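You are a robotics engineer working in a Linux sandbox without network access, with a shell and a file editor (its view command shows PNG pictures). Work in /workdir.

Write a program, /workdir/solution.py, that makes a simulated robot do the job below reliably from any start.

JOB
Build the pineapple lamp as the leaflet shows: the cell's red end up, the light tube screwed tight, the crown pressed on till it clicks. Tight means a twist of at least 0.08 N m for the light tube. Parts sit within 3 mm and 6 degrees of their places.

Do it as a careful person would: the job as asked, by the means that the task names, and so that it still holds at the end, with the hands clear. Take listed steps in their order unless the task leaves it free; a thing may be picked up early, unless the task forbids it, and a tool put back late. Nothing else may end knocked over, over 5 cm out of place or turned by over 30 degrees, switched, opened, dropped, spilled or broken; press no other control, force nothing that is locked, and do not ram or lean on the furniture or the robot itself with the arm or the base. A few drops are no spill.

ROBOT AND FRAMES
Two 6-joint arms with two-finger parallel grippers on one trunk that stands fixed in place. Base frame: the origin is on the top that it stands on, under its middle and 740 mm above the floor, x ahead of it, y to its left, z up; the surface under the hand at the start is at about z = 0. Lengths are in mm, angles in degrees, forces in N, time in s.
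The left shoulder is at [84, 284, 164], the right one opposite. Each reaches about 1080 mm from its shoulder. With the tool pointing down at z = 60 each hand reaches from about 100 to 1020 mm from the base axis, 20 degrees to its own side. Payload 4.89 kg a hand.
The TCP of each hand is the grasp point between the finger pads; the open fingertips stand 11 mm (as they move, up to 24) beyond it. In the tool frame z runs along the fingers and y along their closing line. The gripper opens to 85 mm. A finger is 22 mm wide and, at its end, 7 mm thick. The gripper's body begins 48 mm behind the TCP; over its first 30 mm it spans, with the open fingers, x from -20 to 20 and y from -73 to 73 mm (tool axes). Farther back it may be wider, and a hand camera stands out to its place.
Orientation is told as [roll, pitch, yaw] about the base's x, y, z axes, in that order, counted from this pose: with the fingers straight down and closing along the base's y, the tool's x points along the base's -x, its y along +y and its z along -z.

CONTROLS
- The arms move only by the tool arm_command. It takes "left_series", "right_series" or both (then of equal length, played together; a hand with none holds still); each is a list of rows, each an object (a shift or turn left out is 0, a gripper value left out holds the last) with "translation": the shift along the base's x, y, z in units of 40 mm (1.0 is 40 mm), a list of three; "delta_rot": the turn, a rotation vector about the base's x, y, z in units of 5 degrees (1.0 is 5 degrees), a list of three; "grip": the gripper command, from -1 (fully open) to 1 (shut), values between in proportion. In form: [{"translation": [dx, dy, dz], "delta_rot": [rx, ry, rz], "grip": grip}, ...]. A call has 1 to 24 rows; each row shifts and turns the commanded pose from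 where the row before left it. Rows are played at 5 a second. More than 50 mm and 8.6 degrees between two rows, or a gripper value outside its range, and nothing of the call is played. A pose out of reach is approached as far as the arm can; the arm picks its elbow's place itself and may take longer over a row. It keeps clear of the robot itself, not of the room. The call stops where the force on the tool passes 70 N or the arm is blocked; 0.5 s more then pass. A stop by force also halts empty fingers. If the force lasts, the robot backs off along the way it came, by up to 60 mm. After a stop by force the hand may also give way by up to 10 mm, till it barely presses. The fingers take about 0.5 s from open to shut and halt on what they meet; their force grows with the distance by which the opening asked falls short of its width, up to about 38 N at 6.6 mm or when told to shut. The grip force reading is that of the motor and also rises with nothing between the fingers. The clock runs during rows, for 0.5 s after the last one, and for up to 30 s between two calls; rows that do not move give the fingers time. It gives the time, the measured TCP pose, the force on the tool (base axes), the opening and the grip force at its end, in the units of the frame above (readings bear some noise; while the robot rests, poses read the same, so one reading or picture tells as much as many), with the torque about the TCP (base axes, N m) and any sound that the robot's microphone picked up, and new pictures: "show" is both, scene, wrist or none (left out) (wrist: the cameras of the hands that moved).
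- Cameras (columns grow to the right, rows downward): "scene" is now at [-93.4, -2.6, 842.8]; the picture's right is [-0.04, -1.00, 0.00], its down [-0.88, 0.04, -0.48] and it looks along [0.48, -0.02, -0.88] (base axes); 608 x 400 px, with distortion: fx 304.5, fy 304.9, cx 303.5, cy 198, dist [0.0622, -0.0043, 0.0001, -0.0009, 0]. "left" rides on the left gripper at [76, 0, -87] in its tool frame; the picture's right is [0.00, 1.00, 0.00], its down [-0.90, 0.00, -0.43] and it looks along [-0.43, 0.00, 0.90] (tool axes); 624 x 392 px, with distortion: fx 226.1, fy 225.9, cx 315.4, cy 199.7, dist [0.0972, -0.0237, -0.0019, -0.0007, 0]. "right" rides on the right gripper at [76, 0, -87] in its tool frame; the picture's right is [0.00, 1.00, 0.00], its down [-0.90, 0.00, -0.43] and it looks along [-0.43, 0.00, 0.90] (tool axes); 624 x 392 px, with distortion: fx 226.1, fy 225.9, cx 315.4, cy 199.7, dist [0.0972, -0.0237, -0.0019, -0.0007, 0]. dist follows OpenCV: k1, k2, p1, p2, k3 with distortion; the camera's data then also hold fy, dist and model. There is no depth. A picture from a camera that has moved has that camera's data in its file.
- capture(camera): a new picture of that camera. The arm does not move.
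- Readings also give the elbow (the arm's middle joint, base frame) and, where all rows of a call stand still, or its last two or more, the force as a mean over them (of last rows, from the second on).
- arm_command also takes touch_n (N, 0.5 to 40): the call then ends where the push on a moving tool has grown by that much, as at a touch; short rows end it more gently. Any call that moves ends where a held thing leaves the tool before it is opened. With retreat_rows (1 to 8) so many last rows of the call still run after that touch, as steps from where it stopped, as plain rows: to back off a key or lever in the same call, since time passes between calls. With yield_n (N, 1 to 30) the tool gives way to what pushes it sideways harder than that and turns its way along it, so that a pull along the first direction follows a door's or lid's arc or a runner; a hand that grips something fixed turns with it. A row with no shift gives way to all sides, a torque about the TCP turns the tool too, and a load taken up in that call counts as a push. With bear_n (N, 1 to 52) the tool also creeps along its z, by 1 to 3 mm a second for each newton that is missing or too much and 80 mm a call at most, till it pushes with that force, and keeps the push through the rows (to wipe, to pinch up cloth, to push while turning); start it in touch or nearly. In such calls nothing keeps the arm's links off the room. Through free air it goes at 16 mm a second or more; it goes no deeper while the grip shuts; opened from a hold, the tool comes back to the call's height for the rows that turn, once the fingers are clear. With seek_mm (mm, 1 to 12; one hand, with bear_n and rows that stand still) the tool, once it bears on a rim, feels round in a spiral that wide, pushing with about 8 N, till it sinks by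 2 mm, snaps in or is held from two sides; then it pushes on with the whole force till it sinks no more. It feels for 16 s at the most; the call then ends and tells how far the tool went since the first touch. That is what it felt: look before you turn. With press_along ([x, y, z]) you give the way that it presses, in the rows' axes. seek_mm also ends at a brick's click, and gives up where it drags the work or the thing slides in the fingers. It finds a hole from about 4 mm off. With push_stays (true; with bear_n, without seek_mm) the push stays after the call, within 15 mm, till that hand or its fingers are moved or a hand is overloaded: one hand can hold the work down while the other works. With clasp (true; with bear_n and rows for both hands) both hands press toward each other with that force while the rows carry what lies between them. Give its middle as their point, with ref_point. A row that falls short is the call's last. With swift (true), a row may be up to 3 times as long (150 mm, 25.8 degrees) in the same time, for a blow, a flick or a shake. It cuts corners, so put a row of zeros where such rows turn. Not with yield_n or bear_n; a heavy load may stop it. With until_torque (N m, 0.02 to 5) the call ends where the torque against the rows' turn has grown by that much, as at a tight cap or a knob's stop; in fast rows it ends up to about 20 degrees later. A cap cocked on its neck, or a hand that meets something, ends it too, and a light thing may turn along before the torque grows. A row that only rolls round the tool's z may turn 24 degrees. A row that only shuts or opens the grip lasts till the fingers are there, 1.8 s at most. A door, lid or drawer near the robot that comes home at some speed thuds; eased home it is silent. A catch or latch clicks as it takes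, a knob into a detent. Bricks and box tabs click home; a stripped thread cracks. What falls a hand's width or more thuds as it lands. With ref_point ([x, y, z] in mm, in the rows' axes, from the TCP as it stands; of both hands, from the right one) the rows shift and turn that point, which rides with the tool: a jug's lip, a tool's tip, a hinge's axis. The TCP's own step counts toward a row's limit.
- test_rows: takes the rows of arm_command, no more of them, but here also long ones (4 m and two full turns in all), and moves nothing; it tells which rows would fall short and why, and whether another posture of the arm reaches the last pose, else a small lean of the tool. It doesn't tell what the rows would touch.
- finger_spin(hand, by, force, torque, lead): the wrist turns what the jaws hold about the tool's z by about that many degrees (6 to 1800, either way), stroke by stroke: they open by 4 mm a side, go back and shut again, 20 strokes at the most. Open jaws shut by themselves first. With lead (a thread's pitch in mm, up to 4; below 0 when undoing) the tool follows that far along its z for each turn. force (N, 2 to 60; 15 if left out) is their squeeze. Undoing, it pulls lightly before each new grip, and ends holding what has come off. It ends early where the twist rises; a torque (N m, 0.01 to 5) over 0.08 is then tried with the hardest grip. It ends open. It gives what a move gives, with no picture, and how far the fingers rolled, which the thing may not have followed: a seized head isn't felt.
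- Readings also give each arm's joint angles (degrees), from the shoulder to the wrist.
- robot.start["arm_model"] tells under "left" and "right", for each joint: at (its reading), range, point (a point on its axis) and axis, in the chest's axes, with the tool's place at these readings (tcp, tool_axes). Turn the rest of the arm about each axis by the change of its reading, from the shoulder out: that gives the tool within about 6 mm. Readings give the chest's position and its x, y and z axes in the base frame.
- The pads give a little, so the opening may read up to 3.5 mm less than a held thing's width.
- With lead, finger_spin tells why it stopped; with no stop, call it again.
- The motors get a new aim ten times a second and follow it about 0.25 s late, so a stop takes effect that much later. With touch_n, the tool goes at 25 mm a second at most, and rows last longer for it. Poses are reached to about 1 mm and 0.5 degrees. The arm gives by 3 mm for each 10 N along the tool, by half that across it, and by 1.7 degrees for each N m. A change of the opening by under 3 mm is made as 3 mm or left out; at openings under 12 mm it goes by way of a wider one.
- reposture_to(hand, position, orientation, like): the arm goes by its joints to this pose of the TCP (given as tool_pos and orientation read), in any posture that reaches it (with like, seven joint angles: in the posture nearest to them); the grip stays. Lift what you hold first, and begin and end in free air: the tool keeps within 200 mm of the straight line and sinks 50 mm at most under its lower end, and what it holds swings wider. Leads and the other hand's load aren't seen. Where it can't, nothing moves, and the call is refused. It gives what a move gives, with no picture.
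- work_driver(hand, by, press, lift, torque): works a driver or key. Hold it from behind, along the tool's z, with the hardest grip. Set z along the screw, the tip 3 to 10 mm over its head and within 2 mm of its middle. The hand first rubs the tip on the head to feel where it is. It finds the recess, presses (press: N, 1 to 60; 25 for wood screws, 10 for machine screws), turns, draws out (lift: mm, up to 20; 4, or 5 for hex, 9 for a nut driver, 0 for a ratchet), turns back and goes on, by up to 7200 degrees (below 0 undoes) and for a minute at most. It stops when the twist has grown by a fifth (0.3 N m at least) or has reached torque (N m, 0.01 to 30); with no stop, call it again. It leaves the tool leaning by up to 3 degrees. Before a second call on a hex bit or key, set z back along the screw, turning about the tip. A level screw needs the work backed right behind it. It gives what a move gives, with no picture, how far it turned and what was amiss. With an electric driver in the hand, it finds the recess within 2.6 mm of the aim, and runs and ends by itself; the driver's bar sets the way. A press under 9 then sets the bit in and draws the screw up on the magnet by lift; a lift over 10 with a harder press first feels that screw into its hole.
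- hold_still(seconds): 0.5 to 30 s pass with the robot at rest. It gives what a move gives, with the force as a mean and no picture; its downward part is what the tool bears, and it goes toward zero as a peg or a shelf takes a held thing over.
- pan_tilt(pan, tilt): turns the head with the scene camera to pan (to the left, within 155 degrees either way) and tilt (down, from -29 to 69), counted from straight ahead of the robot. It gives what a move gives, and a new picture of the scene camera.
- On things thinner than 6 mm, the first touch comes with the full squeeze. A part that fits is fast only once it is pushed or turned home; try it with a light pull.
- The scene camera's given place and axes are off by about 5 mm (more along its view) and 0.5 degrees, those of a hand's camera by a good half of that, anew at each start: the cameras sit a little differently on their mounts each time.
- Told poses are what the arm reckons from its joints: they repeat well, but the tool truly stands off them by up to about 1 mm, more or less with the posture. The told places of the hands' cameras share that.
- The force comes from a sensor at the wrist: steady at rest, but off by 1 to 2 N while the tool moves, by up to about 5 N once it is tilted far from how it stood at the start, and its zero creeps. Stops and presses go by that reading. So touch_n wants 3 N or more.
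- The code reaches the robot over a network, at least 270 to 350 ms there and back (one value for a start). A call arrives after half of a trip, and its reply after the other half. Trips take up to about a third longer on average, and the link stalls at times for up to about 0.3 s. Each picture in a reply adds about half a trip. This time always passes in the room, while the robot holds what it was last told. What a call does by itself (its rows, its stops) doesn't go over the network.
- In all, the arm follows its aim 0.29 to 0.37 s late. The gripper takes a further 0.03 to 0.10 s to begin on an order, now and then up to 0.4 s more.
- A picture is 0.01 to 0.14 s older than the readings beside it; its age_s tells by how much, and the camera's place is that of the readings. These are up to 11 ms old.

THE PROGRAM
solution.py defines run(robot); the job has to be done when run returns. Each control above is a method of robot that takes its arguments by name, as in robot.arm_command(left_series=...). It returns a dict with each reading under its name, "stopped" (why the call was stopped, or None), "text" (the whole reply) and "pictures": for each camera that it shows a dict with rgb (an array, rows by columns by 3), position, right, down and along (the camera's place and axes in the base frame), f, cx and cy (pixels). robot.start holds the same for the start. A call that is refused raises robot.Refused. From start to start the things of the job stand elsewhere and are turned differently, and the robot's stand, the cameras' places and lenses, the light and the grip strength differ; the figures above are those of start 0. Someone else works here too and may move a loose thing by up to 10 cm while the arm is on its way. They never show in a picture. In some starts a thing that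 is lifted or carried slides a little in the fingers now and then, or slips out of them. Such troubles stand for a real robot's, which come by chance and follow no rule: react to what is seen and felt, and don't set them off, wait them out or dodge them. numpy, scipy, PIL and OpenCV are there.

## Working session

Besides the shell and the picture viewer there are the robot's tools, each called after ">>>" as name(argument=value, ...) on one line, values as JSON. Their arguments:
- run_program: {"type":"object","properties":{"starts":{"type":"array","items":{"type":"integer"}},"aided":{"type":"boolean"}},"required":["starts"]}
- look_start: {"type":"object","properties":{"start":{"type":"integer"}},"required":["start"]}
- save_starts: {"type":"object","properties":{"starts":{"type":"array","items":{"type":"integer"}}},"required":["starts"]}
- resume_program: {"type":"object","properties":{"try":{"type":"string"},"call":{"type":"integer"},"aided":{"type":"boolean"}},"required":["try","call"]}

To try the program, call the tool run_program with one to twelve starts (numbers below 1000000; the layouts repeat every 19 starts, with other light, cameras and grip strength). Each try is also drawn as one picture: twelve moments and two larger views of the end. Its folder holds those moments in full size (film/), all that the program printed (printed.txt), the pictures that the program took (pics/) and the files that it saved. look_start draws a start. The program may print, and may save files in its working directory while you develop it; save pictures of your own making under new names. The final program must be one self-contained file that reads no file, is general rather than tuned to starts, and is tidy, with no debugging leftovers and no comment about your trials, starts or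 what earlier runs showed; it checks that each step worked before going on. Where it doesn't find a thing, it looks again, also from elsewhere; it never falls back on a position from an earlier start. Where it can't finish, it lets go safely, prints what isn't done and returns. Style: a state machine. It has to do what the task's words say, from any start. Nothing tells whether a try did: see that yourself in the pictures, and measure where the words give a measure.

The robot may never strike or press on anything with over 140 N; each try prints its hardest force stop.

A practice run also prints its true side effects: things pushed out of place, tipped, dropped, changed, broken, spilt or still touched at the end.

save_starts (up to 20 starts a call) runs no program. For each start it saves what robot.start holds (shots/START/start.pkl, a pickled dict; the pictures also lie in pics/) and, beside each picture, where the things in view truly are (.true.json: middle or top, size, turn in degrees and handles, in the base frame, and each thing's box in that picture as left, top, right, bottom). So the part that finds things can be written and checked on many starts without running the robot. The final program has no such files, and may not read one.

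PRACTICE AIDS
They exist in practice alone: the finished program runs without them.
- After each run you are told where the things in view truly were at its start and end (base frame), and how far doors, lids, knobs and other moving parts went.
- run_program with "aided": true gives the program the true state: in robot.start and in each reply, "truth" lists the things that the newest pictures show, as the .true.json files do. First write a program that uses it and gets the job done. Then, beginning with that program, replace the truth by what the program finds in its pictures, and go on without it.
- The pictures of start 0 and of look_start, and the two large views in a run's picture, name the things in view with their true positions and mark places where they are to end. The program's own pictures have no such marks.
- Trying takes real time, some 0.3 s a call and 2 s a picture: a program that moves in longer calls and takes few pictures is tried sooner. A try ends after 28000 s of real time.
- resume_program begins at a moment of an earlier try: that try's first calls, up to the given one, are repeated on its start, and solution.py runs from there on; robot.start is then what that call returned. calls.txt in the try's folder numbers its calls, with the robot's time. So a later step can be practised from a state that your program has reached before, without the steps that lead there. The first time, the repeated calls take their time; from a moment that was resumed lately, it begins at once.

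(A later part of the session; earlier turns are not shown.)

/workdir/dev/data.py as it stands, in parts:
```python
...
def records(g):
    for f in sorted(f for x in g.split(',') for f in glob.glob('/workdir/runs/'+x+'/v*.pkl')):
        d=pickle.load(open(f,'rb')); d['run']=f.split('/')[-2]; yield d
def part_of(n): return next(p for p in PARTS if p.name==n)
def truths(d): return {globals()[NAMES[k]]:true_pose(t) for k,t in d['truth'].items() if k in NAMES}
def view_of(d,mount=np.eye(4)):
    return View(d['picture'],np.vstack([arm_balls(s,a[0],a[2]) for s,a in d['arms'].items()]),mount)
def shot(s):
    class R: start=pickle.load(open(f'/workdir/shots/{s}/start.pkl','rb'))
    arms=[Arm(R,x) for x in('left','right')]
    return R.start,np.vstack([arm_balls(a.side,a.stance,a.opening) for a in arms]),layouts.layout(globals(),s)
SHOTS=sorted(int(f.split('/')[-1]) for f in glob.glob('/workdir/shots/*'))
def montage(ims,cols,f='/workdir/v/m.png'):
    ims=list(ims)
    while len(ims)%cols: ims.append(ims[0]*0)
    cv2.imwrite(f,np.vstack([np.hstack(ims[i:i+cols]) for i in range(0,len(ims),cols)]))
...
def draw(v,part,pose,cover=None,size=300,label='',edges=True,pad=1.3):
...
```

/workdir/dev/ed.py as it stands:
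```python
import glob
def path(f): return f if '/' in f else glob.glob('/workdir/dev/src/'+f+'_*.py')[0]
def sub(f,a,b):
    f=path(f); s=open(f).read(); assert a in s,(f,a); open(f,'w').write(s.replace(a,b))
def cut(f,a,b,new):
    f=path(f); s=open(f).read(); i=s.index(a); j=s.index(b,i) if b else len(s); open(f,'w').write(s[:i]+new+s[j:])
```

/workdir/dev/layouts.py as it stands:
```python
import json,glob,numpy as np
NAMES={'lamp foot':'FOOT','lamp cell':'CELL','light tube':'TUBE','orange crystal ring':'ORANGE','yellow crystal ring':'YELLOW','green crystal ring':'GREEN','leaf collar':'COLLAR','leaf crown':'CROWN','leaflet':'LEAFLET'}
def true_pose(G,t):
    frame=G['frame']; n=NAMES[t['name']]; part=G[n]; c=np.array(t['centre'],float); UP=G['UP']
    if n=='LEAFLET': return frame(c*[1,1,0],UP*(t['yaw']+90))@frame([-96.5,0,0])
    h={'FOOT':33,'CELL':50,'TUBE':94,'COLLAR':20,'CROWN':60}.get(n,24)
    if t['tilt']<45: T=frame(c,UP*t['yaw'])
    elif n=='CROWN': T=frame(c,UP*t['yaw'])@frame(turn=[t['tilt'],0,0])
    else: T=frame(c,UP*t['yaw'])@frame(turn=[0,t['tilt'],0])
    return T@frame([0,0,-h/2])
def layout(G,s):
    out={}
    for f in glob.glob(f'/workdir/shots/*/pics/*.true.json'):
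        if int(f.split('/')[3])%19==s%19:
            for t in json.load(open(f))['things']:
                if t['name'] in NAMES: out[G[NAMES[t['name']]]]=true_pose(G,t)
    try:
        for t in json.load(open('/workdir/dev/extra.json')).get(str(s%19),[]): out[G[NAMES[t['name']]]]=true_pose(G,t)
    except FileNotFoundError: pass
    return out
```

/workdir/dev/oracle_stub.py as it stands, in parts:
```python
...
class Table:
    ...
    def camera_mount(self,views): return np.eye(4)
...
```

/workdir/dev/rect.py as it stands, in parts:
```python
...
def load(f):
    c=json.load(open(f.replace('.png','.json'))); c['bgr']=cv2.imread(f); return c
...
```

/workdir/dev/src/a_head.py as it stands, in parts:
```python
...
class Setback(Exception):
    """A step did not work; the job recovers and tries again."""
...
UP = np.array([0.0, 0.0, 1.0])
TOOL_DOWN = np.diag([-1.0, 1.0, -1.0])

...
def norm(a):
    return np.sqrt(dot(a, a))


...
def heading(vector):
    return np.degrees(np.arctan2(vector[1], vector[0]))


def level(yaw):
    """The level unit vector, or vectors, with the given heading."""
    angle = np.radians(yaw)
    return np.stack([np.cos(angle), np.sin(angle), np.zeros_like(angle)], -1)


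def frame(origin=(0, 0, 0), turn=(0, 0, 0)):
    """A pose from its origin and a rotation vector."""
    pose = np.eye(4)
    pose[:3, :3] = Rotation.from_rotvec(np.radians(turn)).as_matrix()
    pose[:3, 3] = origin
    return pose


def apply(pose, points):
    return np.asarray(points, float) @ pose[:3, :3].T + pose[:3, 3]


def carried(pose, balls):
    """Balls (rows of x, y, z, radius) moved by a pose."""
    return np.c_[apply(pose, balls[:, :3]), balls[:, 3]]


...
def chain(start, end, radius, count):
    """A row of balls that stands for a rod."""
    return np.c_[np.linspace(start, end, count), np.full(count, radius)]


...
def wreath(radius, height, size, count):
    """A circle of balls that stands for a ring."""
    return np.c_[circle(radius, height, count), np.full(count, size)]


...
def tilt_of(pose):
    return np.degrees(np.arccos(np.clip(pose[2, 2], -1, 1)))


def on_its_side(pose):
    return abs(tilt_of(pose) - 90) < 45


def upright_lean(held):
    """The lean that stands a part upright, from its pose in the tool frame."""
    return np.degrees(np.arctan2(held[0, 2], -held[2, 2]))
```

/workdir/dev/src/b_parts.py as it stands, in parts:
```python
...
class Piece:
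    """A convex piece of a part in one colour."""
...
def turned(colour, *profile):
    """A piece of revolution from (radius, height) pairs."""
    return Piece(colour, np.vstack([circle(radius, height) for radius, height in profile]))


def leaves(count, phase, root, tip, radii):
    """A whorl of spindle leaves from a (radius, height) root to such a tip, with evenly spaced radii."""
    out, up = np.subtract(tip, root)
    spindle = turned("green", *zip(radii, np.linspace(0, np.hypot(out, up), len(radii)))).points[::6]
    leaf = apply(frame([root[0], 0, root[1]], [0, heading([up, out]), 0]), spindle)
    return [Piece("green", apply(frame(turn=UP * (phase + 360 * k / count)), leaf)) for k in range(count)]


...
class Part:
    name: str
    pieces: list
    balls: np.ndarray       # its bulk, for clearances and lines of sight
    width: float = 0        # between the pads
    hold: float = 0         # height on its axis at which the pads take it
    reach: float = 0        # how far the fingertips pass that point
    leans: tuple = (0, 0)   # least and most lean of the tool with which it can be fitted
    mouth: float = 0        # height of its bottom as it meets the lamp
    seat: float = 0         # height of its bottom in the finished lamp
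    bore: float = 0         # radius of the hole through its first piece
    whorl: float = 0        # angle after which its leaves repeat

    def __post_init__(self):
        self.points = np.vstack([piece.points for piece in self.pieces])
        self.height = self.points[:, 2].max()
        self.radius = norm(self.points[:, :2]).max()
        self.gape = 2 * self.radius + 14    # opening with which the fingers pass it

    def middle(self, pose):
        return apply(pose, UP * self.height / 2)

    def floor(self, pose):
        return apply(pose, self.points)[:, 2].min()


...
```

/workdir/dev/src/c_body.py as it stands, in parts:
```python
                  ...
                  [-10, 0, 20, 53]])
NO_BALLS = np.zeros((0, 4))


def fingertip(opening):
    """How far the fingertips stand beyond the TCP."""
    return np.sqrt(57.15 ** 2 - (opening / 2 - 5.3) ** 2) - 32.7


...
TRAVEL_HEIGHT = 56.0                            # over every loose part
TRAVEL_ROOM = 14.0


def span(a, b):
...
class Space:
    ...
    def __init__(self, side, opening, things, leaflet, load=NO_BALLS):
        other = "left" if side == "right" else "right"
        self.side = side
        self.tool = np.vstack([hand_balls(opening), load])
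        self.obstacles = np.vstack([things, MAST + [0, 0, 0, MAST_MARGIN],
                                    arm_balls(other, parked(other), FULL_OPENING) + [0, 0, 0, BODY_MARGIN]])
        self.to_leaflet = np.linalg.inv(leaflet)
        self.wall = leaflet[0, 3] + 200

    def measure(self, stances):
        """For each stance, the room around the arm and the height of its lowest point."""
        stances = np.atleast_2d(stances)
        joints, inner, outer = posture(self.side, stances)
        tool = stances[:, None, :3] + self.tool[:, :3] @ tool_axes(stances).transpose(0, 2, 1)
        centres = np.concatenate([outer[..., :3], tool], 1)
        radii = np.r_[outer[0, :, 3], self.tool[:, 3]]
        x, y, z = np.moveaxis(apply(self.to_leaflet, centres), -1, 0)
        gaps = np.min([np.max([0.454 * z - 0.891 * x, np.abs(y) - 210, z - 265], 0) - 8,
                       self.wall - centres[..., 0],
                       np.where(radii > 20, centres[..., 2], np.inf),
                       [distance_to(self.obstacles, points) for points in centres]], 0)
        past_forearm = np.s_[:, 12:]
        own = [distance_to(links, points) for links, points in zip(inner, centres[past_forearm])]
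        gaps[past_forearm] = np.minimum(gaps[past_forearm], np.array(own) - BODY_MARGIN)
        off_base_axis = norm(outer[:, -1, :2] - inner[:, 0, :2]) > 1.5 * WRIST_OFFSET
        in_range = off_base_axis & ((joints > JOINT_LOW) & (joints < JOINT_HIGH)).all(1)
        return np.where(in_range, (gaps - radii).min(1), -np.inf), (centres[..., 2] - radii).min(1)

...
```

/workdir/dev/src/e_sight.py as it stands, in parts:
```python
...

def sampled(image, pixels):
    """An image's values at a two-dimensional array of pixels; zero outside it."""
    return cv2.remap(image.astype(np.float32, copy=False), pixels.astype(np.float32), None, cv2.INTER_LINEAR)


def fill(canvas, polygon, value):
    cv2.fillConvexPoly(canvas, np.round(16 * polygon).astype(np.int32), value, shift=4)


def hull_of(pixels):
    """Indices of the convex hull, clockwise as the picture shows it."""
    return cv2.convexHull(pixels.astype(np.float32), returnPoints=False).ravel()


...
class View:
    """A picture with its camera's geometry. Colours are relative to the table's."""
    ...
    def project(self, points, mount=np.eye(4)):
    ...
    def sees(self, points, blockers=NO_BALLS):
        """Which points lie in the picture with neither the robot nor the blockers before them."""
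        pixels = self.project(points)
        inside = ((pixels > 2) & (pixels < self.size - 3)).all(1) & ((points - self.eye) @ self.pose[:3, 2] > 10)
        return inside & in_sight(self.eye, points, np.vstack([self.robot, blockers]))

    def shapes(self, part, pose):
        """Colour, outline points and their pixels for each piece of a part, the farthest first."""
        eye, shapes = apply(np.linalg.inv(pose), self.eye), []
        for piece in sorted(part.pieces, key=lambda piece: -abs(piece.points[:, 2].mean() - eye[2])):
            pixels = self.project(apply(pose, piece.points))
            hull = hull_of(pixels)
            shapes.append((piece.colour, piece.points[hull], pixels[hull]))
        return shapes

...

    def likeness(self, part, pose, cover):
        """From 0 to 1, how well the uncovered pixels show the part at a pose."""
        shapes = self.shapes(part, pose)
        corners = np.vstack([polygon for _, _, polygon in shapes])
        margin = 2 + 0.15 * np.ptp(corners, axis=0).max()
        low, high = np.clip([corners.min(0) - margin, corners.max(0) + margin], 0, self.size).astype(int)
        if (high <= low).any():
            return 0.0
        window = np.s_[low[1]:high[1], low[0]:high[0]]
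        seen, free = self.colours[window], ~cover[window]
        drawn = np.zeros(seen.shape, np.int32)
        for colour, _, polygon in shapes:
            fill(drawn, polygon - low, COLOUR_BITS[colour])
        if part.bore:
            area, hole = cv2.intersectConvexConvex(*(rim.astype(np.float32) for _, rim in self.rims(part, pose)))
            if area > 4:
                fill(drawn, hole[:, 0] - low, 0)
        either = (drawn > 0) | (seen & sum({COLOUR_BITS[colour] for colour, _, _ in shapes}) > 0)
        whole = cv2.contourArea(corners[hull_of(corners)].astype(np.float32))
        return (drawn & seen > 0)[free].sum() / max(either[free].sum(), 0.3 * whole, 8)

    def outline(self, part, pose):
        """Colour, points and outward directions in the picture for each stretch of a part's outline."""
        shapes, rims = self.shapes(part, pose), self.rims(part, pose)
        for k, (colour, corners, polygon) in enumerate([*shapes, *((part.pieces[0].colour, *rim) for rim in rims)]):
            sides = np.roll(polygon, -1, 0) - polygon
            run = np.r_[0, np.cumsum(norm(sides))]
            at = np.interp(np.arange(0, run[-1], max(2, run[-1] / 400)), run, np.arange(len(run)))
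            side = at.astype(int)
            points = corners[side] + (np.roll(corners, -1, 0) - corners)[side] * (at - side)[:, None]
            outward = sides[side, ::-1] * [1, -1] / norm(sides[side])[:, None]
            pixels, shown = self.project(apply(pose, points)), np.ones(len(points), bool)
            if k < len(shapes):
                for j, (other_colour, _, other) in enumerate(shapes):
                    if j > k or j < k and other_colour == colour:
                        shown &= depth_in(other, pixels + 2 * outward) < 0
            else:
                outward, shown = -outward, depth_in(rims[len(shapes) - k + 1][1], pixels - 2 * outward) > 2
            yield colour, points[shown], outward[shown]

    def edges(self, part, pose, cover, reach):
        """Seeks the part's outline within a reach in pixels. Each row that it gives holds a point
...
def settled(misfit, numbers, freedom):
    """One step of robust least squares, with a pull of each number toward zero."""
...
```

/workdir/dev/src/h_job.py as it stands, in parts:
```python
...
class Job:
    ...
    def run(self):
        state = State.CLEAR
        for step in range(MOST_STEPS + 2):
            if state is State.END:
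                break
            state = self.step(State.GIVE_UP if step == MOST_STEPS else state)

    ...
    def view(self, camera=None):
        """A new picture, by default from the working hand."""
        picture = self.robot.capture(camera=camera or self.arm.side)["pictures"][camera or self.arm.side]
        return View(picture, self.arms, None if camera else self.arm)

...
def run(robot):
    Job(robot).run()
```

View /workdir/v/mCOLLAR.png

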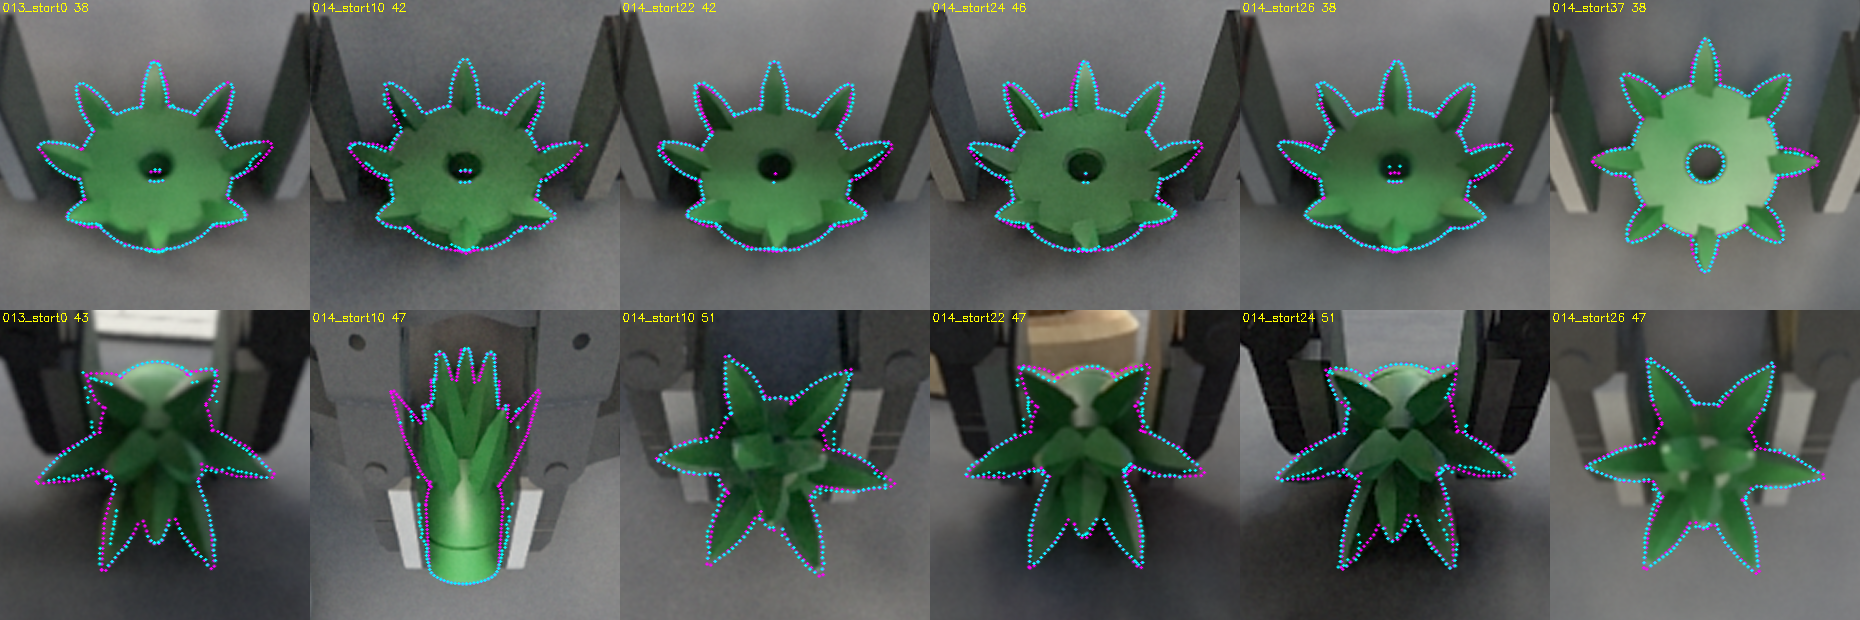

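```bash
cd /workdir/dev && export OMP_NUM_THREADS=1 && python - <<'E'
from ed import *
cut('b','    whorl: float = 0',None,'''    whorl: float = 0        # angle after which its outer leaves repeat
    tilts: tuple = (0,)     # at which it can rest on the table

    def __post_init__(self):
        self.points = np.vstack([piece.points for piece in self.pieces])
        self.height = self.points[:, 2].max()
        self.radius = norm(self.points[:, :2]).max()
        self.gape = 2 * self.radius + 14    # opening with which the fingers pass it

    def middle(self, pose):
        return apply(pose, UP * self.height / 2)

    def floor(self, pose):
        return apply(pose, self.points)[:, 2].min()

    def resting(self, tilt):
        """Its pose on the table at a tilt, with its middle over the origin."""
        pose = frame(turn=[tilt, 0, 0])
        return frame(-np.r_[self.middle(pose)[:2], self.floor(pose)]) @ pose

    def spins(self, pose):
        """The pose turned about the part's own axis, as far as that changes its look."""
        return [pose @ frame(turn=UP * self.whorl * k / 5) for k in range(10 if self.whorl else 1)]


FOOT = Part("lamp foot",
            [turned("wood", (45, 0), (46, 20), (42, 24)), turned("brass", (11, 24), (11, 33))],
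            np.vstack([wreath(34, 13, 14, 12), [0, 0, 17, 20]]))
CELL = Part("cell",
            [turned("blue", (9, 0), (9, 40)), turned("red", (8.7, 40), (8.7, 48))],
            chain([0, 0, 8], [0, 0, 43], 11, 4),
            width=18, hold=42, reach=12, mouth=33, seat=8, tilts=(0, 90, 180))
TUBE = Part("light tube",
            [turned("brass", (14.7, 0), (14.7, 12)), turned("white", (15, 12), (15, 68.5), (11.5, 72)),
             turned("brass", (3.5, 72), (3.5, 93.5))],
            np.vstack([chain([0, 0, 12], [0, 0, 60], 18, 4), chain([0, 0, 80], [0, 0, 90], 6, 2)]),
            width=30, hold=55, reach=14, mouth=58, seat=24, tilts=(90, 0))
ORANGE = Part("orange ring",
              [turned("orange", (19.4, 0), (24.3, 5), (27.5, 12), (28, 19), (26, 24))],
              wreath(15, 13, 15, 7),
              width=53.5, hold=19, reach=11, leans=(35, 45), mouth=118, seat=24, bore=16.2, tilts=(0, 180, 90))
YELLOW = Part("yellow ring",
              [turned("yellow", (26.3, 0), (28.8, 5), (29, 12), (28.8, 19), (26.3, 24))],
              wreath(16, 12, 15, 7),
              width=56, hold=13, reach=8, leans=(0, 35), mouth=118, seat=48, bore=16.2, tilts=(0, 90))
GREEN = Part("green ring",
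             [turned("lime", (25.7, 0), (27.7, 5), (27, 12), (24.2, 19), (19.3, 24))],
             wreath(15, 11, 15, 7),
             width=54, hold=8, reach=6, mouth=118, seat=72, bore=16.2, tilts=(0, 180, 90))
COLLAR = Part("leaf collar",
              [turned("green", (19.5, 0), (19.5, 10)), *leaves(8, 0, (15, 6), (27.5, 17.6), (2, 3.8, 3.3, 0.9))],
              np.vstack([wreath(22, 12, 11, 8), [0, 0, 0, 13]]),
              width=57, hold=17, reach=11, mouth=118, seat=96, bore=5, whorl=45, tilts=(0, 180))
CROWN = Part("leaf crown",
             [turned("green", (11.7, 0), (11.7, 22), (10, 28)),
              *leaves(6, 0, (5.3, 24), (18.8, 51.3), (2.5, 3.6, 2.9, 0.4)),
              *leaves(3, 30, (2, 28), (7, 59.5), (1.5, 3.2, 3, 1))],
             np.vstack([chain([0, 0, 9], [0, 0, 24], 14, 2), wreath(12, 46, 10, 6), [0, 0, 52, 10]]),
             width=24, hold=17, reach=8, leans=(35, 55), mouth=118, seat=106, whorl=60, tilts=(84, 0))
ORDER = (CELL, TUBE, ORANGE, YELLOW, GREEN, COLLAR, CROWN)
PARTS = (FOOT, *ORDER)

# The leaflet's origin is the middle of its bottom edge; it leans back along its x.
LEAFLET = Part("leaflet",
               [Piece("white", np.array([[135 * up, y, 265 * up] for up in np.linspace(0, 1, 7)
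                                         for y in np.linspace(-210, 210, 9)]))],
               NO_BALLS)


''')
sub('c','NO_BALLS = np.zeros((0, 4))\n','')
sub('a','TOOL_DOWN =','NO_BALLS = np.zeros((0, 4))\nTOOL_DOWN =')
sub('a','def apply(','''def nudged(pose, pivot, shift, turn):
    """A pose turned about a point and then shifted."""
    return frame(pivot + shift, turn) @ frame(-pivot) @ pose


def apply(''')
sub('e','''(seen & sum({COLOUR_BITS[colour] for colour, _, _ in shapes}) > 0)''','''(seen & telling_colours(part) > 0)''')
sub('e','''def sampled(''','''def telling_colours(part):
    """The bits of the colours by which a part is known; brass looks like too much else."""
    return sum({COLOUR_BITS[piece.colour] for piece in part.pieces if piece.colour != "brass"})


def sampled(''')
sub('e','''    def likeness(''','''    def patches(self, part, cover):
        """The points of the table that lie behind the clearest patches of a part's colours."""
        pixels = self.project(GRID.reshape(-1, 3)).reshape(*GRID.shape[:2], 2)
        seen, size = sampled((self.colours & telling_colours(part) > 0) & ~cover, pixels), part.radius / GRID_STEP
        clear = cv2.GaussianBlur(seen, None, size) - cv2.GaussianBlur(seen, None, 2 * size)
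        peaks = (clear == cv2.dilate(clear, np.ones((9, 9)))) & (clear > 0.03)
        points = GRID[peaks][np.argsort(-clear[peaks])]
        return points[self.sees(points)][:5]

    def likeness(''')
E
cat > src/f_table.py <<'E'
# ------------------------------------------------------------------------ the map of things

FAIR, GOOD = 0.45, 0.65     # likenesses
SWEEP = [np.array([x, y, 15.0]) for x, y in ((300, 0), (330, 280), (330, -280), (140, 190), (140, -190),
                                             (480, 330), (480, -330), (280, 520), (280, -520))]


class Table:
    """Where the things on the table were last seen."""

    def __init__(self):
        self.poses = {}         # of the foot and the loose parts
        self.lamp = [FOOT]      # the parts that are together
        self.leaflet = None
        self.held = None        # the part that is in a hand

    def stacked(self, foot):
        return {part: foot @ frame(UP * part.seat) for part in self.lamp}

    def known(self):
        return {**self.poses, **(self.stacked(self.poses[FOOT]) if FOOT in self.poses else {})}

    def balls(self, without=()):
        return np.vstack([NO_BALLS, *(carried(pose, part.balls) for part, pose in self.known().items()
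                                      if part not in without)])

    def cover(self, view, part, pose=None):
        """What the leaflet, the lamp and a held part take up of a picture in which another part is sought."""
        things = {other: place for other, place in self.known().items()
                  if other is self.held or other in self.lamp and part is not FOOT}
        if part is FOOT and pose is not None:
            things.update(self.stacked(pose))
        if self.leaflet is not None:
            things[LEAFLET] = self.leaflet
        things.pop(part, None)
        return view.cover(things)

    def sighting(self, view, part, pose, reaches=(8, 4, 3)):
        """The likeness and the pose of a resting part, once it is slid onto its edges in a picture."""
        def slid(numbers):
            return nudged(pose, part.middle(pose), [*numbers[:2], 0], UP * numbers[2])

        turns = part is LEAFLET or part.whorl or on_its_side(pose)
        fitted = view.fit(part, slid, [40, 40, 30 if turns else 0.1], self.cover(view, part, pose), reaches)
        return view.likeness(part, fitted, self.cover(view, part, fitted)), fitted

    def guesses(self, view, part):
        """For each patch of a part's colours and each way in which it can rest, the likeliest pose."""
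        for point, tilt in product(view.patches(part, self.cover(view, part)), part.tilts):
            rest = part.resting(tilt)
            spot = (point + (view.eye - point) * part.middle(rest)[2] / view.eye[2]) * [1, 1, 0]
            if spot[0] < self.leaflet[0, 3] + BACK_ROW:
                poses = ([frame(spot, UP * yaw) @ rest for yaw in range(0, 360, 15)] if on_its_side(rest)
                         else part.spins(frame(spot) @ rest))
                cover = self.cover(view, part, poses[0])
                yield likeliest((view.likeness(part, pose, cover), pose) for pose in poses)

    def sightings(self, view, part):
        """Pairs of likeness and pose for the places in a picture where a part may be."""
        guesses = sorted(self.guesses(view, part), key=lambda guess: -guess[0])[:4]
        poses = [pose for likeness, pose in guesses if likeness > 0.2]
        for pose in poses + ([self.poses[part]] if part in self.poses else []):
            pose = frame(-UP * part.floor(pose)) @ pose
            if part is FOOT:
                pose = self.sighting(view, part, pose, (16, 8))[1]
            likeness, pose = self.sighting(view, part, pose)
            yield likeness - 0.02 * (abs(tilt_of(pose) - part.tilts[0]) > 20), pose

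    def believable(self, view, part, likeness, pose):
        """Whether a sighting counts. It takes a good one to call a part moved whose old place is hidden."""
        if part not in self.poses or likeness > GOOD:
            return likeness > FAIR
        old = part.middle(self.poses[part])
        return likeness > FAIR and (norm(old - part.middle(pose)) < 25
                                    or view.sees(old[None], self.balls((part,)))[0])

    def update(self, view):
        """Enters the foot and the loose parts that a picture shows, and returns them."""
        sought = [part for part in PARTS if part not in self.lamp[1:] and part is not self.held]
        sightings = [(*sighting, part) for part in sought for sighting in self.sightings(view, part)]
        seen = {}
        for likeness, pose, part in sorted(sightings, key=lambda sighting: -sighting[0]):
            taken = any(norm(part.middle(pose) - other.middle(place)) < 0.6 * (part.radius + other.radius)
                        for other, place in seen.items())
            if part not in seen and not taken and self.believable(view, part, likeness, pose):
                seen[part] = pose
        self.poses.update(seen)
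        return list(seen)

    def find_leaflet(self, view):
        """Enters the leaflet; tells whether the picture shows it."""
        cover = view.cover({})
        poses = [frame([x, y, 0], UP * yaw)
                 for x, y, yaw in product(range(240, 700, 30), range(-330, 331, 30), (-12, 0, 12))]
        pose = likeliest((view.likeness(LEAFLET, pose, cover), pose) for pose in poses)[1]
        likeness, pose = self.sighting(view, LEAFLET, pose, (10, 6, 3, 3))
        if likeness > FAIR:
            self.leaflet = pose
        return likeness > FAIR

    def locate(self, view, part):
        """The pose of a part that should be in a picture."""
        likeness, pose = self.sighting(view, part, self.poses[part])
        if likeness > GOOD:
            self.poses[part] = pose
        elif part not in self.update(view):
            raise Setback(f"the {part.name} is not where it was")
        return self.poses[part]

    def places_to_look(self, part):
        """Where the part was last seen, then where those of its colour were, then all over the table."""
        alike = [other for other in self.poses if telling_colours(other) == telling_colours(part)]
        alike.sort(key=lambda other: other is not part)
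        return [other.middle(self.poses[other]) * [1, 1, 0] + 15 * UP for other in alike] + SWEEP


def likeliest(sightings):
    return max(sightings, key=lambda sighting: sighting[0])


E
cat > t_scene.py <<'E'
exec(open('/workdir/dev/data.py').read())
from multiprocessing import Pool
cv2.setNumThreads(1)
def err(p,a,b): return norm(p.middle(a)-p.middle(b)),np.degrees(np.arccos(np.clip(a[:3,2]@b[:3,2],-1,1)))
def one(s):
    st,balls,L=shot(s); v=View(st['pictures']['scene'],balls); t=Table(); t0=time.time()
    if not t.find_leaflet(v): return s,'NO LEAFLET %.2f'%v.likeness(LEAFLET,L[LEAFLET],v.cover({})),{}
    t1=time.time(); t.update(v); o=''; S={'leaflet':(v.likeness(LEAFLET,t.leaflet,v.cover({})),norm(t.leaflet[:3,3]-L[LEAFLET][:3,3]),abs(heading(t.leaflet[:3,0])-heading(L[LEAFLET][:3,0]))),'time':(t1-t0,time.time()-t1,0)}
    if S['leaflet'][1]>25: o+=' leaflet %.2f %.0f %.0f'%S['leaflet']
    for p in PARTS:
        vis=v.sees(apply(L[p],p.points[::4])).mean()
        if p in t.poses:
            e=err(p,t.poses[p],L[p]); k=v.likeness(p,t.poses[p],t.cover(v,p)); S[p.name]=(k,*e)
            if e[0]>25 or e[1]>25: o+=f' [{p.name} {e[0]:.0f} {e[1]:.0f}° k{k:.2f} vis{vis:.1f}]'
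        elif vis>.8: o+=f' [{p.name} missed {max([0]+[k for k,_ in t.sightings(v,p)]):.2f}]'
    return s,o,S
A={}
for s,o,S in Pool(2).imap(one,list(map(int,sys.argv[1:])) or SHOTS):
    if o: print(s,o)
    for k,x in S.items(): A.setdefault(k,[]).append(x)
for k,x in A.items(): print(k,len(x),*np.percentile(x,[0,10,50,90,100],axis=0).T)
E
time python t_scene.py
```

```text
multiprocessing.pool.RemoteTraceback: 
"""
Traceback (most recent call last):
  File "/workdir/dev/t_scene.py", line 8, in one
    t1=time.time(); t.update(v); o=''; S={'leaflet':(v.likeness(LEAFLET,t.leaflet,v.cover({})),norm(t.leaflet[:3,3]-L[LEAFLET][:3,3]),abs(heading(t.leaflet[:3,0])-heading(L[LEAFLET][:3,0]))),'time':(t1-t0,time.time()-t1,0)}
                    ~~~~~~~~^^^
  File "/workdir/dev/src/f_table.py", line 80, in update
    sightings = [(*sighting, part) for part in sought for sighting in self.sightings(view, part)]
                                                                      ~~~~~~~~~~~~~~^^^^^^^^^^^^
  File "/workdir/dev/src/f_table.py", line 60, in sightings
    guesses = sorted(self.guesses(view, part), key=lambda guess: -guess[0])[:4]
              ~~~~~~^^^^^^^^^^^^^^^^^^^^^^^^^^^^^^^^^^^^^^^^^^^^^^^^^^^^^^^
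  File "/workdir/dev/src/f_table.py", line 52, in guesses
    if spot[0] < self.leaflet[0, 3] + BACK_ROW:
                                      ^^^^^^^^
NameError: name 'BACK_ROW' is not defined
"""

The above exception was the direct cause of the following exception:

Traceback (most recent call last):
  File "/workdir/dev/t_scene.py", line 18, in <module>
    for s,o,S in Pool(2).imap(one,list(map(int,sys.argv[1:])) or SHOTS):
                 ~~~~~~~~~~~~^^^^^^^^^^^^^^^^^^^^^^^^^^^^^^^^^^^^^^^^^^
NameError: name 'BACK_ROW' is not defined

real	0m1.619s
user	0m2.210s
sys	0m0.150s
```

```bash
cd /workdir/dev && export OMP_NUM_THREADS=1 && python - <<'E'
from ed import *
sub('c','TRAVEL_ROOM = 14.0\n','''TRAVEL_ROOM = 14.0
BACK_ROW, BACK_ROW_HEIGHT = 100.0, 85.0         # other things stand from so far behind the leaflet's edge
''')
sub('c','''        self.wall = leaflet[0, 3] + 200''','''        self.back_row, self.wall = leaflet[0, 3] + BACK_ROW, leaflet[0, 3] + 200''')
sub('c','''                       self.wall - centres[..., 0],
''','''                       np.maximum(self.back_row - centres[..., 0], centres[..., 2] - BACK_ROW_HEIGHT),
                       self.wall - centres[..., 0],
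''')
E
time python t_scene.py
```

```text
0  [orange ring 16 90° k0.79 vis1.0]
1  [green ring 5 180° k0.77 vis1.0]
2  leaflet 0.65 57 11 [light tube 14 179° k0.78 vis1.0] [yellow ring 20 90° k0.57 vis1.0] [green ring 16 90° k0.75 vis1.0]
3  [light tube 7 180° k0.76 vis1.0]
4  [green ring 16 90° k0.86 vis1.0]
5  [light tube 15 179° k0.72 vis1.0]
6  [light tube 6 180° k0.72 vis1.0] [orange ring 24 90° k0.88 vis1.0] [yellow ring 25 90° k0.71 vis1.0] [green ring 21 90° k0.76 vis1.0] [leaf crown 20 84° k0.63 vis0.9]
7  leaflet 0.57 48 4 [light tube 536 90° k0.53 vis0.0] [green ring 20 90° k0.82 vis1.0]
8  [light tube 12 175° k0.76 vis1.0] [leaf collar 9 180° k0.82 vis1.0]
9  leaflet 0.65 42 0 [orange ring 18 90° k0.79 vis1.0] [green ring 21 90° k0.84 vis1.0]
11  [light tube 336 90° k0.51 vis0.0] [leaf collar 7 180° k0.83 vis1.0]
12  [light tube 12 179° k0.73 vis1.0] [green ring 16 90° k0.81 vis1.0]
13  [orange ring 20 90° k0.77 vis1.0] [green ring 23 90° k0.80 vis1.0] [leaf collar 7 180° k0.85 vis1.0] [leaf crown 2 167° k0.77 vis1.0]
14  [orange ring 18 90° k0.78 vis1.0] [green ring 25 90° k0.84 vis1.0]
15  [light tube 451 83° k0.47 vis0.0] [leaf collar 4 180° k0.79 vis1.0]
16  [light tube 20 180° k0.73 vis1.0] [orange ring 22 90° k0.57 vis0.4] [leaf collar 9 180° k0.81 vis1.0]
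17  [yellow ring 17 90° k0.84 vis1.0]
18  [light tube 17 178° k0.79 vis1.0]
19  [orange ring 20 90° k0.78 vis1.0]
20  [green ring 16 90° k0.76 vis1.0]
23  [green ring 17 90° k0.87 vis1.0]
25  leaflet 0.68 32 5 [light tube 6 179° k0.75 vis1.0] [orange ring 22 90° k0.85 vis1.0] [leaf crown 21 84° k0.62 vis0.4]
27  [light tube 13 177° k0.68 vis0.9]
28  leaflet 0.65 36 1 [orange ring 17 90° k0.83 vis1.0] [green ring 20 90° k0.87 vis1.0] [leaf collar 7 180° k0.81 vis1.0]
30 NO LEAFLET 0.00
31  [light tube 12 180° k0.74 vis1.0]
32  [orange ring 18 90° k0.79 vis1.0] [green ring 18 90° k0.83 vis1.0]
33  [light tube 11 180° k0.76 vis1.0] [orange ring 17 90° k0.84 vis1.0] [yellow ring 20 90° k0.88 vis1.0] [green ring 18 90° k0.79 vis1.0]
34  [leaf collar 7 180° k0.79 vis1.0]
35  [light tube 16 180° k0.75 vis1.0] [orange ring 19 90° k0.55 vis0.4]
36  [yellow ring 19 90° k0.83 vis1.0]
38  leaflet 0.66 35 6 [orange ring 19 90° k0.81 vis1.0] [leaf collar 11 180° k0.80 vis1.0]
39  [light tube 8 179° k0.74 vis1.0] [orange ring 18 90° k0.78 vis1.0]
41  [light tube 7 178° k0.80 vis1.0]
42  [yellow ring 18 90° k0.81 vis1.0] [green ring 19 90° k0.86 vis1.0] [leaf collar 12 180° k0.83 vis1.0]
43  [leaf collar 20 180° k0.79 vis1.0]
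44  [light tube 15 180° k0.76 vis1.0] [orange ring 17 90° k0.84 vis1.0] [leaf collar 9 180° k0.81 vis1.0] [leaf crown 21 84° k0.67 vis0.4]
45  leaflet 0.53 41 12 [light tube 393 51° k0.55 vis0.0] [green ring 24 90° k0.81 vis1.0]
46  [yellow ring 28 90° k0.79 vis1.0] [leaf collar 21 180° k0.84 vis1.0]
47  [orange ring 18 90° k0.80 vis1.0] [green ring 18 90° k0.89 vis1.0]
49  [light tube 390 175° k0.45 vis0.0]
50  [light tube 8 176° k0.70 vis1.0] [orange ring 18 90° k0.78 vis1.0] [green ring 17 90° k0.79 vis1.0]
51  [orange ring 17 90° k0.79 vis1.0] [green ring 17 90° k0.81 vis1.0] [leaf collar 4 180° k0.82 vis1.0] [leaf crown 7 168° k0.72 vis0.9]
52  [cell missed 0.30] [light tube 6 178° k0.70 vis1.0] [orange ring 18 90° k0.85 vis1.0] [yellow ring 23 90° k0.88 vis1.0] [green ring 23 90° k0.88 vis1.0]
53  [light tube 690 90° k0.48 vis0.4] [green ring 9 180° k0.74 vis1.0] [leaf collar 10 180° k0.80 vis1.0]
54  [light tube 18 180° k0.76 vis1.0] [orange ring 27 90° k0.63 vis0.4] [leaf collar 11 180° k0.82 vis1.0]
56  [light tube 5 177° k0.77 vis1.0]
57  [orange ring 18 90° k0.80 vis1.0]
58  [light tube 6 179° k0.75 vis1.0] [green ring 25 90° k0.81 vis1.0]
59  [yellow ring 25 90° k0.66 vis1.0] [green ring 16 90° k0.78 vis1.0]
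60  [light tube 6 180° k0.79 vis1.0]
61  [yellow ring 23 90° k0.64 vis1.0] [green ring 18 90° k0.84 vis1.0]
62  [leaf collar 16 180° k0.80 vis1.0]
63  leaflet 0.66 27 5 [light tube 9 179° k0.75 vis1.0] [orange ring 22 90° k0.82 vis1.0] [yellow ring 21 90° k0.66 vis1.0] [leaf crown 22 84° k0.62 vis0.8]
64  leaflet 0.61 46 10 [light tube 398 53° k0.52 vis0.1] [green ring 17 90° k0.82 vis1.0]
65  [light tube 23 176° k0.76 vis1.0]
66  [orange ring 19 90° k0.80 vis1.0] [yellow ring 18 90° k0.77 vis1.0] [green ring 19 90° k0.87 vis1.0] [leaf collar 11 180° k0.76 vis1.0]
69  [light tube 19 178° k0.72 vis1.0] [green ring 16 90° k0.80 vis1.0]
70  [orange ring 16 90° k0.80 vis1.0] [green ring 19 90° k0.82 vis1.0] [leaf crown 10 166° k0.72 vis1.0]
71  [orange ring 17 90° k0.79 vis1.0] [green ring 18 90° k0.82 vis1.0]
72  [light tube 682 90° k0.50 vis0.4] [leaf collar 5 180° k0.78 vis1.0]
73  [orange ring 22 90° k0.59 vis0.4]
74  [yellow ring 25 90° k0.85 vis1.0]
75  [light tube 5 179° k0.76 vis1.0]
76  [orange ring 21 90° k0.84 vis1.0] [leaf collar 6 180° k0.83 vis1.0]
77  [light tube 11 178° k0.75 vis1.0]
78  [green ring 20 90° k0.83 vis1.0] [leaf collar 2 180° k0.82 vis1.0]
79  [light tube 12 179° k0.79 vis1.0]
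80  [yellow ring 27 90° k0.84 vis1.0] [green ring 29 90° k0.90 vis1.0] [leaf collar 13 180° k0.84 vis1.0]
81  [light tube 21 177° k0.69 vis1.0] [yellow ring 18 90° k0.74 vis1.0] [green ring 17 90° k0.73 vis1.0]
82  leaflet 0.69 33 6 [light tube 12 178° k0.77 vis1.0] [orange ring 16 90° k0.88 vis1.0] [green ring 1 180° k0.79 vis1.0]
83  leaflet 0.51 52 3 [light tube 379 43° k0.50 vis0.2] [green ring 18 90° k0.81 vis1.0]
leaflet 79 [0.47 0.56 0.66 0.71 0.76] [ 0.76  6.48 12.46 33.23 56.65] [ 0.05  0.19  0.74  3.04 12.19]
time 79 [0.35 0.47 0.63 0.72 0.84] [0.75 0.96 1.21 1.37 1.68] [0. 0. 0. 0. 0.]
lamp foot 79 [0.82 0.85 0.88 0.91 0.93] [ 0.76  3.11  7.29 12.4  20.14] [0. 0. 0. 0. 0.]
cell 67 [0.51 0.67 0.76 0.8  0.86] [ 0.38  3.03  8.1  13.47 21.06] [0. 0. 0. 0. 0.]
light tube 77 [0.45 0.54 0.8  0.89 0.91] [  2.12   4.24  10.33 353.61 690.05] [  0.01   0.15  43.09 179.58 179.87]
orange ring 75 [0.55 0.71 0.76 0.83 0.88] [ 1.58  4.04 11.58 20.45 27.44] [ 0.  0.  0. 90. 90.]
yellow ring 79 [0.53 0.71 0.79 0.83 0.88] [ 0.18  2.83  7.56 20.42 28.39] [ 0.  0.  0. 90. 90.]
green ring 75 [0.69 0.72 0.77 0.85 0.9 ] [ 0.92  4.33 10.23 20.9  28.68] [  0.   0.   0.  90. 180.]
leaf collar 76 [0.75 0.78 0.81 0.83 0.85] [ 1.11  3.65  7.86 13.45 21.4 ] [  0.   0.   0. 180. 180.]
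leaf crown 79 [0.62 0.74 0.83 0.86 0.88] [ 0.51  2.71  7.77 14.15 22.4 ] [  0.05   0.96   3.31   8.95 167.79]
real	1m15.305s
user	2m26.094s
sys	0m1.157s
```

```bash
cd /workdir/dev && export OMP_NUM_THREADS=1 && python - <<'E'
from ed import *
sub('e','''            if area > 4:
                fill(drawn, hole[:, 0] - low, 0)''','''            if area > 16:   # blur narrows the hole by a pixel or so
                fill(drawn, (hole + (hole.mean(0) - hole) * 2.5 / np.sqrt(area))[:, 0] - low, 0)''')
sub('f','''            yield likeness - 0.02 * (abs(tilt_of(pose) - part.tilts[0]) > 20), pose''','''            doubt = (norm(view.eye - pose[:3, 3]) / 2200) ** 2 + 0.01
            yield likeness - doubt * (abs(tilt_of(pose) - expected) > 20), pose''')
sub('f','''        for pose in poses + (''','''        expected = tilt_of(self.poses[part]) if part in self.poses else part.tilts[0]
        for pose in poses + (''')
sub('f','''        sought = [part''','''        likeness, pose = self.sighting(view, LEAFLET, self.leaflet, (20, 10, 4))
        if likeness > max(0.3, view.likeness(LEAFLET, self.leaflet, self.cover(view, LEAFLET))):
            self.leaflet = pose
        sought = [part''')
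sub('f','''    def places_to_look''','''    def camera_mount(self, views):
        """The correction of a hand camera's pose with which its views of the foot agree."""
        found = []
        for view in views:
            start = self.sighting(view, FOOT, self.poses[FOOT], (16, 8))[1]
            cover = self.cover(view, FOOT, start)
            pose = view.fit(FOOT, lambda shift: frame(shift) @ start, [50] * 3, cover)
            found.append(view.edges(FOOT, pose, cover, 3))

        def misfit(numbers):
            foot, mount = frame([*numbers[6:], 0]) @ self.poses[FOOT], frame(numbers[:3], numbers[3:6])
            return np.concatenate([view.misfit(edges, foot, mount) for view, edges in zip(views, found)])

        if sum(len(edges) > 40 for edges in found) < 3:
            raise Setback("too few pictures show the lamp's foot")
        numbers = np.zeros(8)
        for _ in range(3):
            numbers = settled(misfit, numbers, [12, 12, 30, 1.5, 1.5, 1.5, 100, 100])
        if np.percentile(np.abs(misfit(numbers)), 80) > 1:
            raise Setback("the pictures of the lamp's foot disagree")
        self.poses[FOOT] = frame([*numbers[6:], 0]) @ self.poses[FOOT]
        return frame(numbers[:3], numbers[3:6])

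    def in_hand(self, view, tool, held):
        """The held part's pose in the tool frame. It can slide and swivel between the pads."""
        part, cover = self.held, view.cover({})
        pads = UP * (fingertip(part.width) - part.reach)

        def slid(start, numbers):
            x, z, swivel, spin = numbers
            return nudged(start, pads, [x, 0, z], [0, swivel, 0]) @ frame(turn=UP * spin)

        def scored(pose):
            return view.likeness(part, tool @ pose, cover), pose

        def fitted(start, freedom):
            pose = view.fit(part, lambda numbers: tool @ slid(start, numbers),
                            [freedom, freedom, 2 * freedom, 20 if part.whorl else 0.1], cover)
            return scored(np.linalg.inv(tool) @ pose)

        held = likeliest(map(scored, part.spins(held)))[1]
        shifts = range(-12, 13, 4)
        far = likeliest(scored(slid(held, numbers)) for numbers in product(shifts, shifts, range(-36, 37, 12), [0]))
        near, far = fitted(held, 0.3), fitted(far[1], 20)
        self.dbg = near, far, fitted(held, 20), scored(held)
        likeness, pose = far if far[0] > near[0] + 0.04 else near
        return pose

    def seat_error(self, view, part):
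        """How far above its seat a part is on the lamp, or None if it is not there."""
        seat = self.poses[FOOT] @ frame(UP * part.seat)
        cover = view.cover({})
        poses = [frame(UP * rise) @ pose for rise in range(-4, int(part.mouth - part.seat) + 5, 4)
                 for pose in part.spins(seat)]
        start = likeliest((view.likeness(part, pose, cover), pose) for pose in poses)[1]
        pose = view.fit(part, lambda numbers: start @ frame(numbers[:3], UP * numbers[3]),
                        [0.2, 0.2, 20, 20 if part.whorl else 0.1], cover, (5, 3, 3))
        self.dbg = pose
        return pose[2, 3] - part.seat if view.likeness(part, pose, cover) > 0.25 else None

    def places_to_look''')
E
cat > t_hand.py <<'E'
exec(open('/workdir/dev/data.py').read())
from multiprocessing import Pool
cv2.setNumThreads(1)
M=pickle.load(open('/tmp/mounts.pkl','rb'))
def err(p,a,b): return norm(p.middle(a)-p.middle(b)),np.degrees(np.arccos(np.clip(a[:3,2]@b[:3,2],-1,1)))
def one(run):
    t=Table(); O=[]; ims=[]
    for d in records(run):
        T=truths(d); v=view_of(d,M[run][1] if d['hand']==M[run][0] else np.eye(4)); part=d['part'] and part_of(d['part']); t.lamp=[part_of(n) for n in d['lamp']]; o=''
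        tag=f"{run[4:]} {d['id']}"
        if d['tag']=='survey': t.find_leaflet(v)
        if d['tag'] in('survey','locate'):
            t.held=None; seen=t.update(v)
            if part and part not in seen: O.append(('miss',part.name,tag))
            elif part: O.append(('loc',part.name,v.likeness(part,t.poses[part],t.cover(v,part,t.poses[part])),*err(part,t.poses[part],T[part])))
            for p in seen:
                if p in T and (err(p,t.poses[p],T[p])[0]>(25 if not d['hand'] else 15) or err(p,t.poses[p],T[p])[1]>15): O.append(('bad',p.name,tag,np.array(err(p,t.poses[p],T[p])),round(v.likeness(p,t.poses[p],t.cover(v,p)),2),v.sees(apply(T[p],p.points)).mean().round(1)))
            O.append(('loc','leaflet',0,norm(t.leaflet[:3,3]-T[LEAFLET][:3,3]),abs(heading(t.leaflet[:3,0])-heading(T[LEAFLET][:3,0]))))
        tool=d['hand'] and d['arms'][d['hand']][1]
        if d['tag']=='taken': H=np.linalg.inv(tool)@t.poses[part]; y=H[1,3]; H=nudged(H,H[:3,3],[0,-y,0],np.degrees(np.cross(H[:3,2],H[:3,2]*[1,0,1]))); t.held=part
        if d['tag']=='in_hand':
            N=t.in_hand(v,tool,H); f=lambda N:np.array([*((tool@N)[:3,3]-(tool@H)[:3,3])@np.c_[level(heading(tool[:3,1])-90),UP],upright_lean(N)-upright_lean(H)]).round(1)
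            t.poses[part]=tool@N
            O.append(('hand',part.name,tag,d['hand'][0],round(upright_lean(H)),f'y{y:.1f}','true',f(np.linalg.inv(tool)@T[part]),*[f'{k:.2f} {f(p)}' for k,p in t.dbg[:3]],'%.2f'%t.dbg[3][0]))
            ims.append(('hand',part.name,draw(v,part,tool@N,None,230,tag)))
            if tool[2,3]>T[FOOT][2,3] and norm((tool[:3,3]-T[FOOT][:3,3])[:2])<100:
                k,p=t.sighting(v,FOOT,t.poses[FOOT]); O.append(('foot',tag,part.name,round(k,2),(p[:2,3]-T[FOOT][:2,3])))
        if d['tag']=='verify':
            t.held=None; t.locate(v,FOOT); e=t.seat_error(v,part); O.append(('seat',part.name,v.likeness(part,t.dbg,v.cover({})),99 if e is None else e,0)); t.poses.pop(part)
            ims.append(('seat',part.name,draw(v,part,t.dbg,None,230,tag)))
    return O,ims
R=Pool(2).map(one,list(M)); O=sum([r[0] for r in R],[]); I=sum([r[1] for r in R],[])
A={}
for o in sorted(O,key=lambda o:o[:2]):
    if o[0] in('loc','seat'): A.setdefault(o[:2],[]).append(o[2:])
    else: print(*o)
for k,x in A.items(): print(*k,len(x),*np.percentile(x,[0,50,90,100],axis=0).T)
for n in('hand','seat'): montage([i[2] for i in sorted(I,key=lambda o:o[:2]) if i[0]==n],8,f'/workdir/v/{n}.png')
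E
time python t_hand.py | sed 's/  */ /g'
```

```text
multiprocessing.pool.RemoteTraceback: 
"""
Traceback (most recent call last):
  File "/workdir/dev/t_hand.py", line 13, in one
    t.held=None; seen=t.update(v)
                      ~~~~~~~~^^^
  File "/workdir/dev/src/f_table.py", line 81, in update
    likeness, pose = self.sighting(view, LEAFLET, self.leaflet, (20, 10, 4))
                     ~~~~~~~~~~~~~^^^^^^^^^^^^^^^^^^^^^^^^^^^^^^^^^^^^^^^^^^
  File "/workdir/dev/src/f_table.py", line 44, in sighting
    fitted = view.fit(part, slid, [40, 40, 30 if turns else 0.1], self.cover(view, part, pose), reaches)
  File "/workdir/dev/src/e_sight.py", line 204, in fit
    edges = self.edges(part, posed(numbers), cover, reach)
  File "/workdir/dev/src/e_sight.py", line 163, in edges
    for colour, points, outward in self.outline(part, pose):
                                   ~~~~~~~~~~~~^^^^^^^^^^^^
  File "/workdir/dev/src/e_sight.py", line 148, in outline
    points = corners[side] + (np.roll(corners, -1, 0) - corners)[side] * (at - side)[:, None]
             ~~~~~~~^^^^^^
IndexError: index 21 is out of bounds for axis 0 with size 21
"""

The above exception was the direct cause of the following exception:

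Traceback (most recent call last):
  File "/workdir/dev/t_hand.py", line 32, in <module>
    R=Pool(2).map(one,list(M)); O=sum([r[0] for r in R],[]); I=sum([r[1] for r in R],[])
IndexError: index 21 is out of bounds for axis 0 with size 21

real	0m37.637s
user	1m9.997s
sys	0m0.664s
```

View /workdir/v/hand.png

```text
The path /workdir/v/hand.png does not exist. Please provide a valid path.
```

```bash
cd /workdir/dev && export OMP_NUM_THREADS=1 && python - <<'E'
from ed import *
sub('e','''            hull = hull_of(pixels)
            shapes.append((piece.colour, piece.points[hull], pixels[hull]))''','''            near = np.flatnonzero((np.abs(pixels - self.size / 2) < self.size / 2 + 80).all(1))
            if len(near) > 5:
                hull = near[hull_of(pixels[near])]
                shapes.append((piece.colour, piece.points[hull], pixels[hull]))''')
sub('e','''        corners = np.vstack(''','''        if not shapes:
            return 0.0
        corners = np.vstack(''')
sub('e','''            at = np.interp(np.arange(0, run[-1], max(2, run[-1] / 400)), run, np.arange(len(run)))''','''            at = np.interp(np.arange(0.5, run[-1] - 0.5, 2), run, np.arange(len(run)))''')
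E
time python t_hand.py | sed 's/  */ /g'
```

```text
multiprocessing.pool.RemoteTraceback: 
"""
Traceback (most recent call last):
  File "/workdir/dev/t_hand.py", line 13, in one
    t.held=None; seen=t.update(v)
                      ~~~~~~~~^^^
  File "/workdir/dev/src/f_table.py", line 81, in update
    likeness, pose = self.sighting(view, LEAFLET, self.leaflet, (20, 10, 4))
                     ~~~~~~~~~~~~~^^^^^^^^^^^^^^^^^^^^^^^^^^^^^^^^^^^^^^^^^^
  File "/workdir/dev/src/f_table.py", line 44, in sighting
    fitted = view.fit(part, slid, [40, 40, 30 if turns else 0.1], self.cover(view, part, pose), reaches)
  File "/workdir/dev/src/e_sight.py", line 208, in fit
    edges = self.edges(part, posed(numbers), cover, reach)
                             ~~~~~^^^^^^^^^
  File "/workdir/dev/src/f_table.py", line 41, in slid
    return nudged(pose, part.middle(pose), [*numbers[:2], 0], UP * numbers[2])
                        ~~~~~~~~~~~^^^^^^
  File "/workdir/dev/src/b_parts.py", line 45, in middle
    return apply(pose, UP * self.height / 2)
  File "/workdir/dev/src/a_head.py", line 74, in apply
    return np.asarray(points, float) @ pose[:3, :3].T + pose[:3, 3]
                                       ~~~~^^^^^^^^
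TypeError: 'NoneType' object is not subscriptable
"""

The above exception was the direct cause of the following exception:

Traceback (most recent call last):
  File "/workdir/dev/t_hand.py", line 32, in <module>
    R=Pool(2).map(one,list(M)); O=sum([r[0] for r in R],[]); I=sum([r[1] for r in R],[])
TypeError: 'NoneType' object is not subscriptable

real	1m30.955s
user	2m50.661s
sys	0m1.273s
```

View /workdir/v/hand.png

```text
The path /workdir/v/hand.png does not exist. Please provide a valid path.
```

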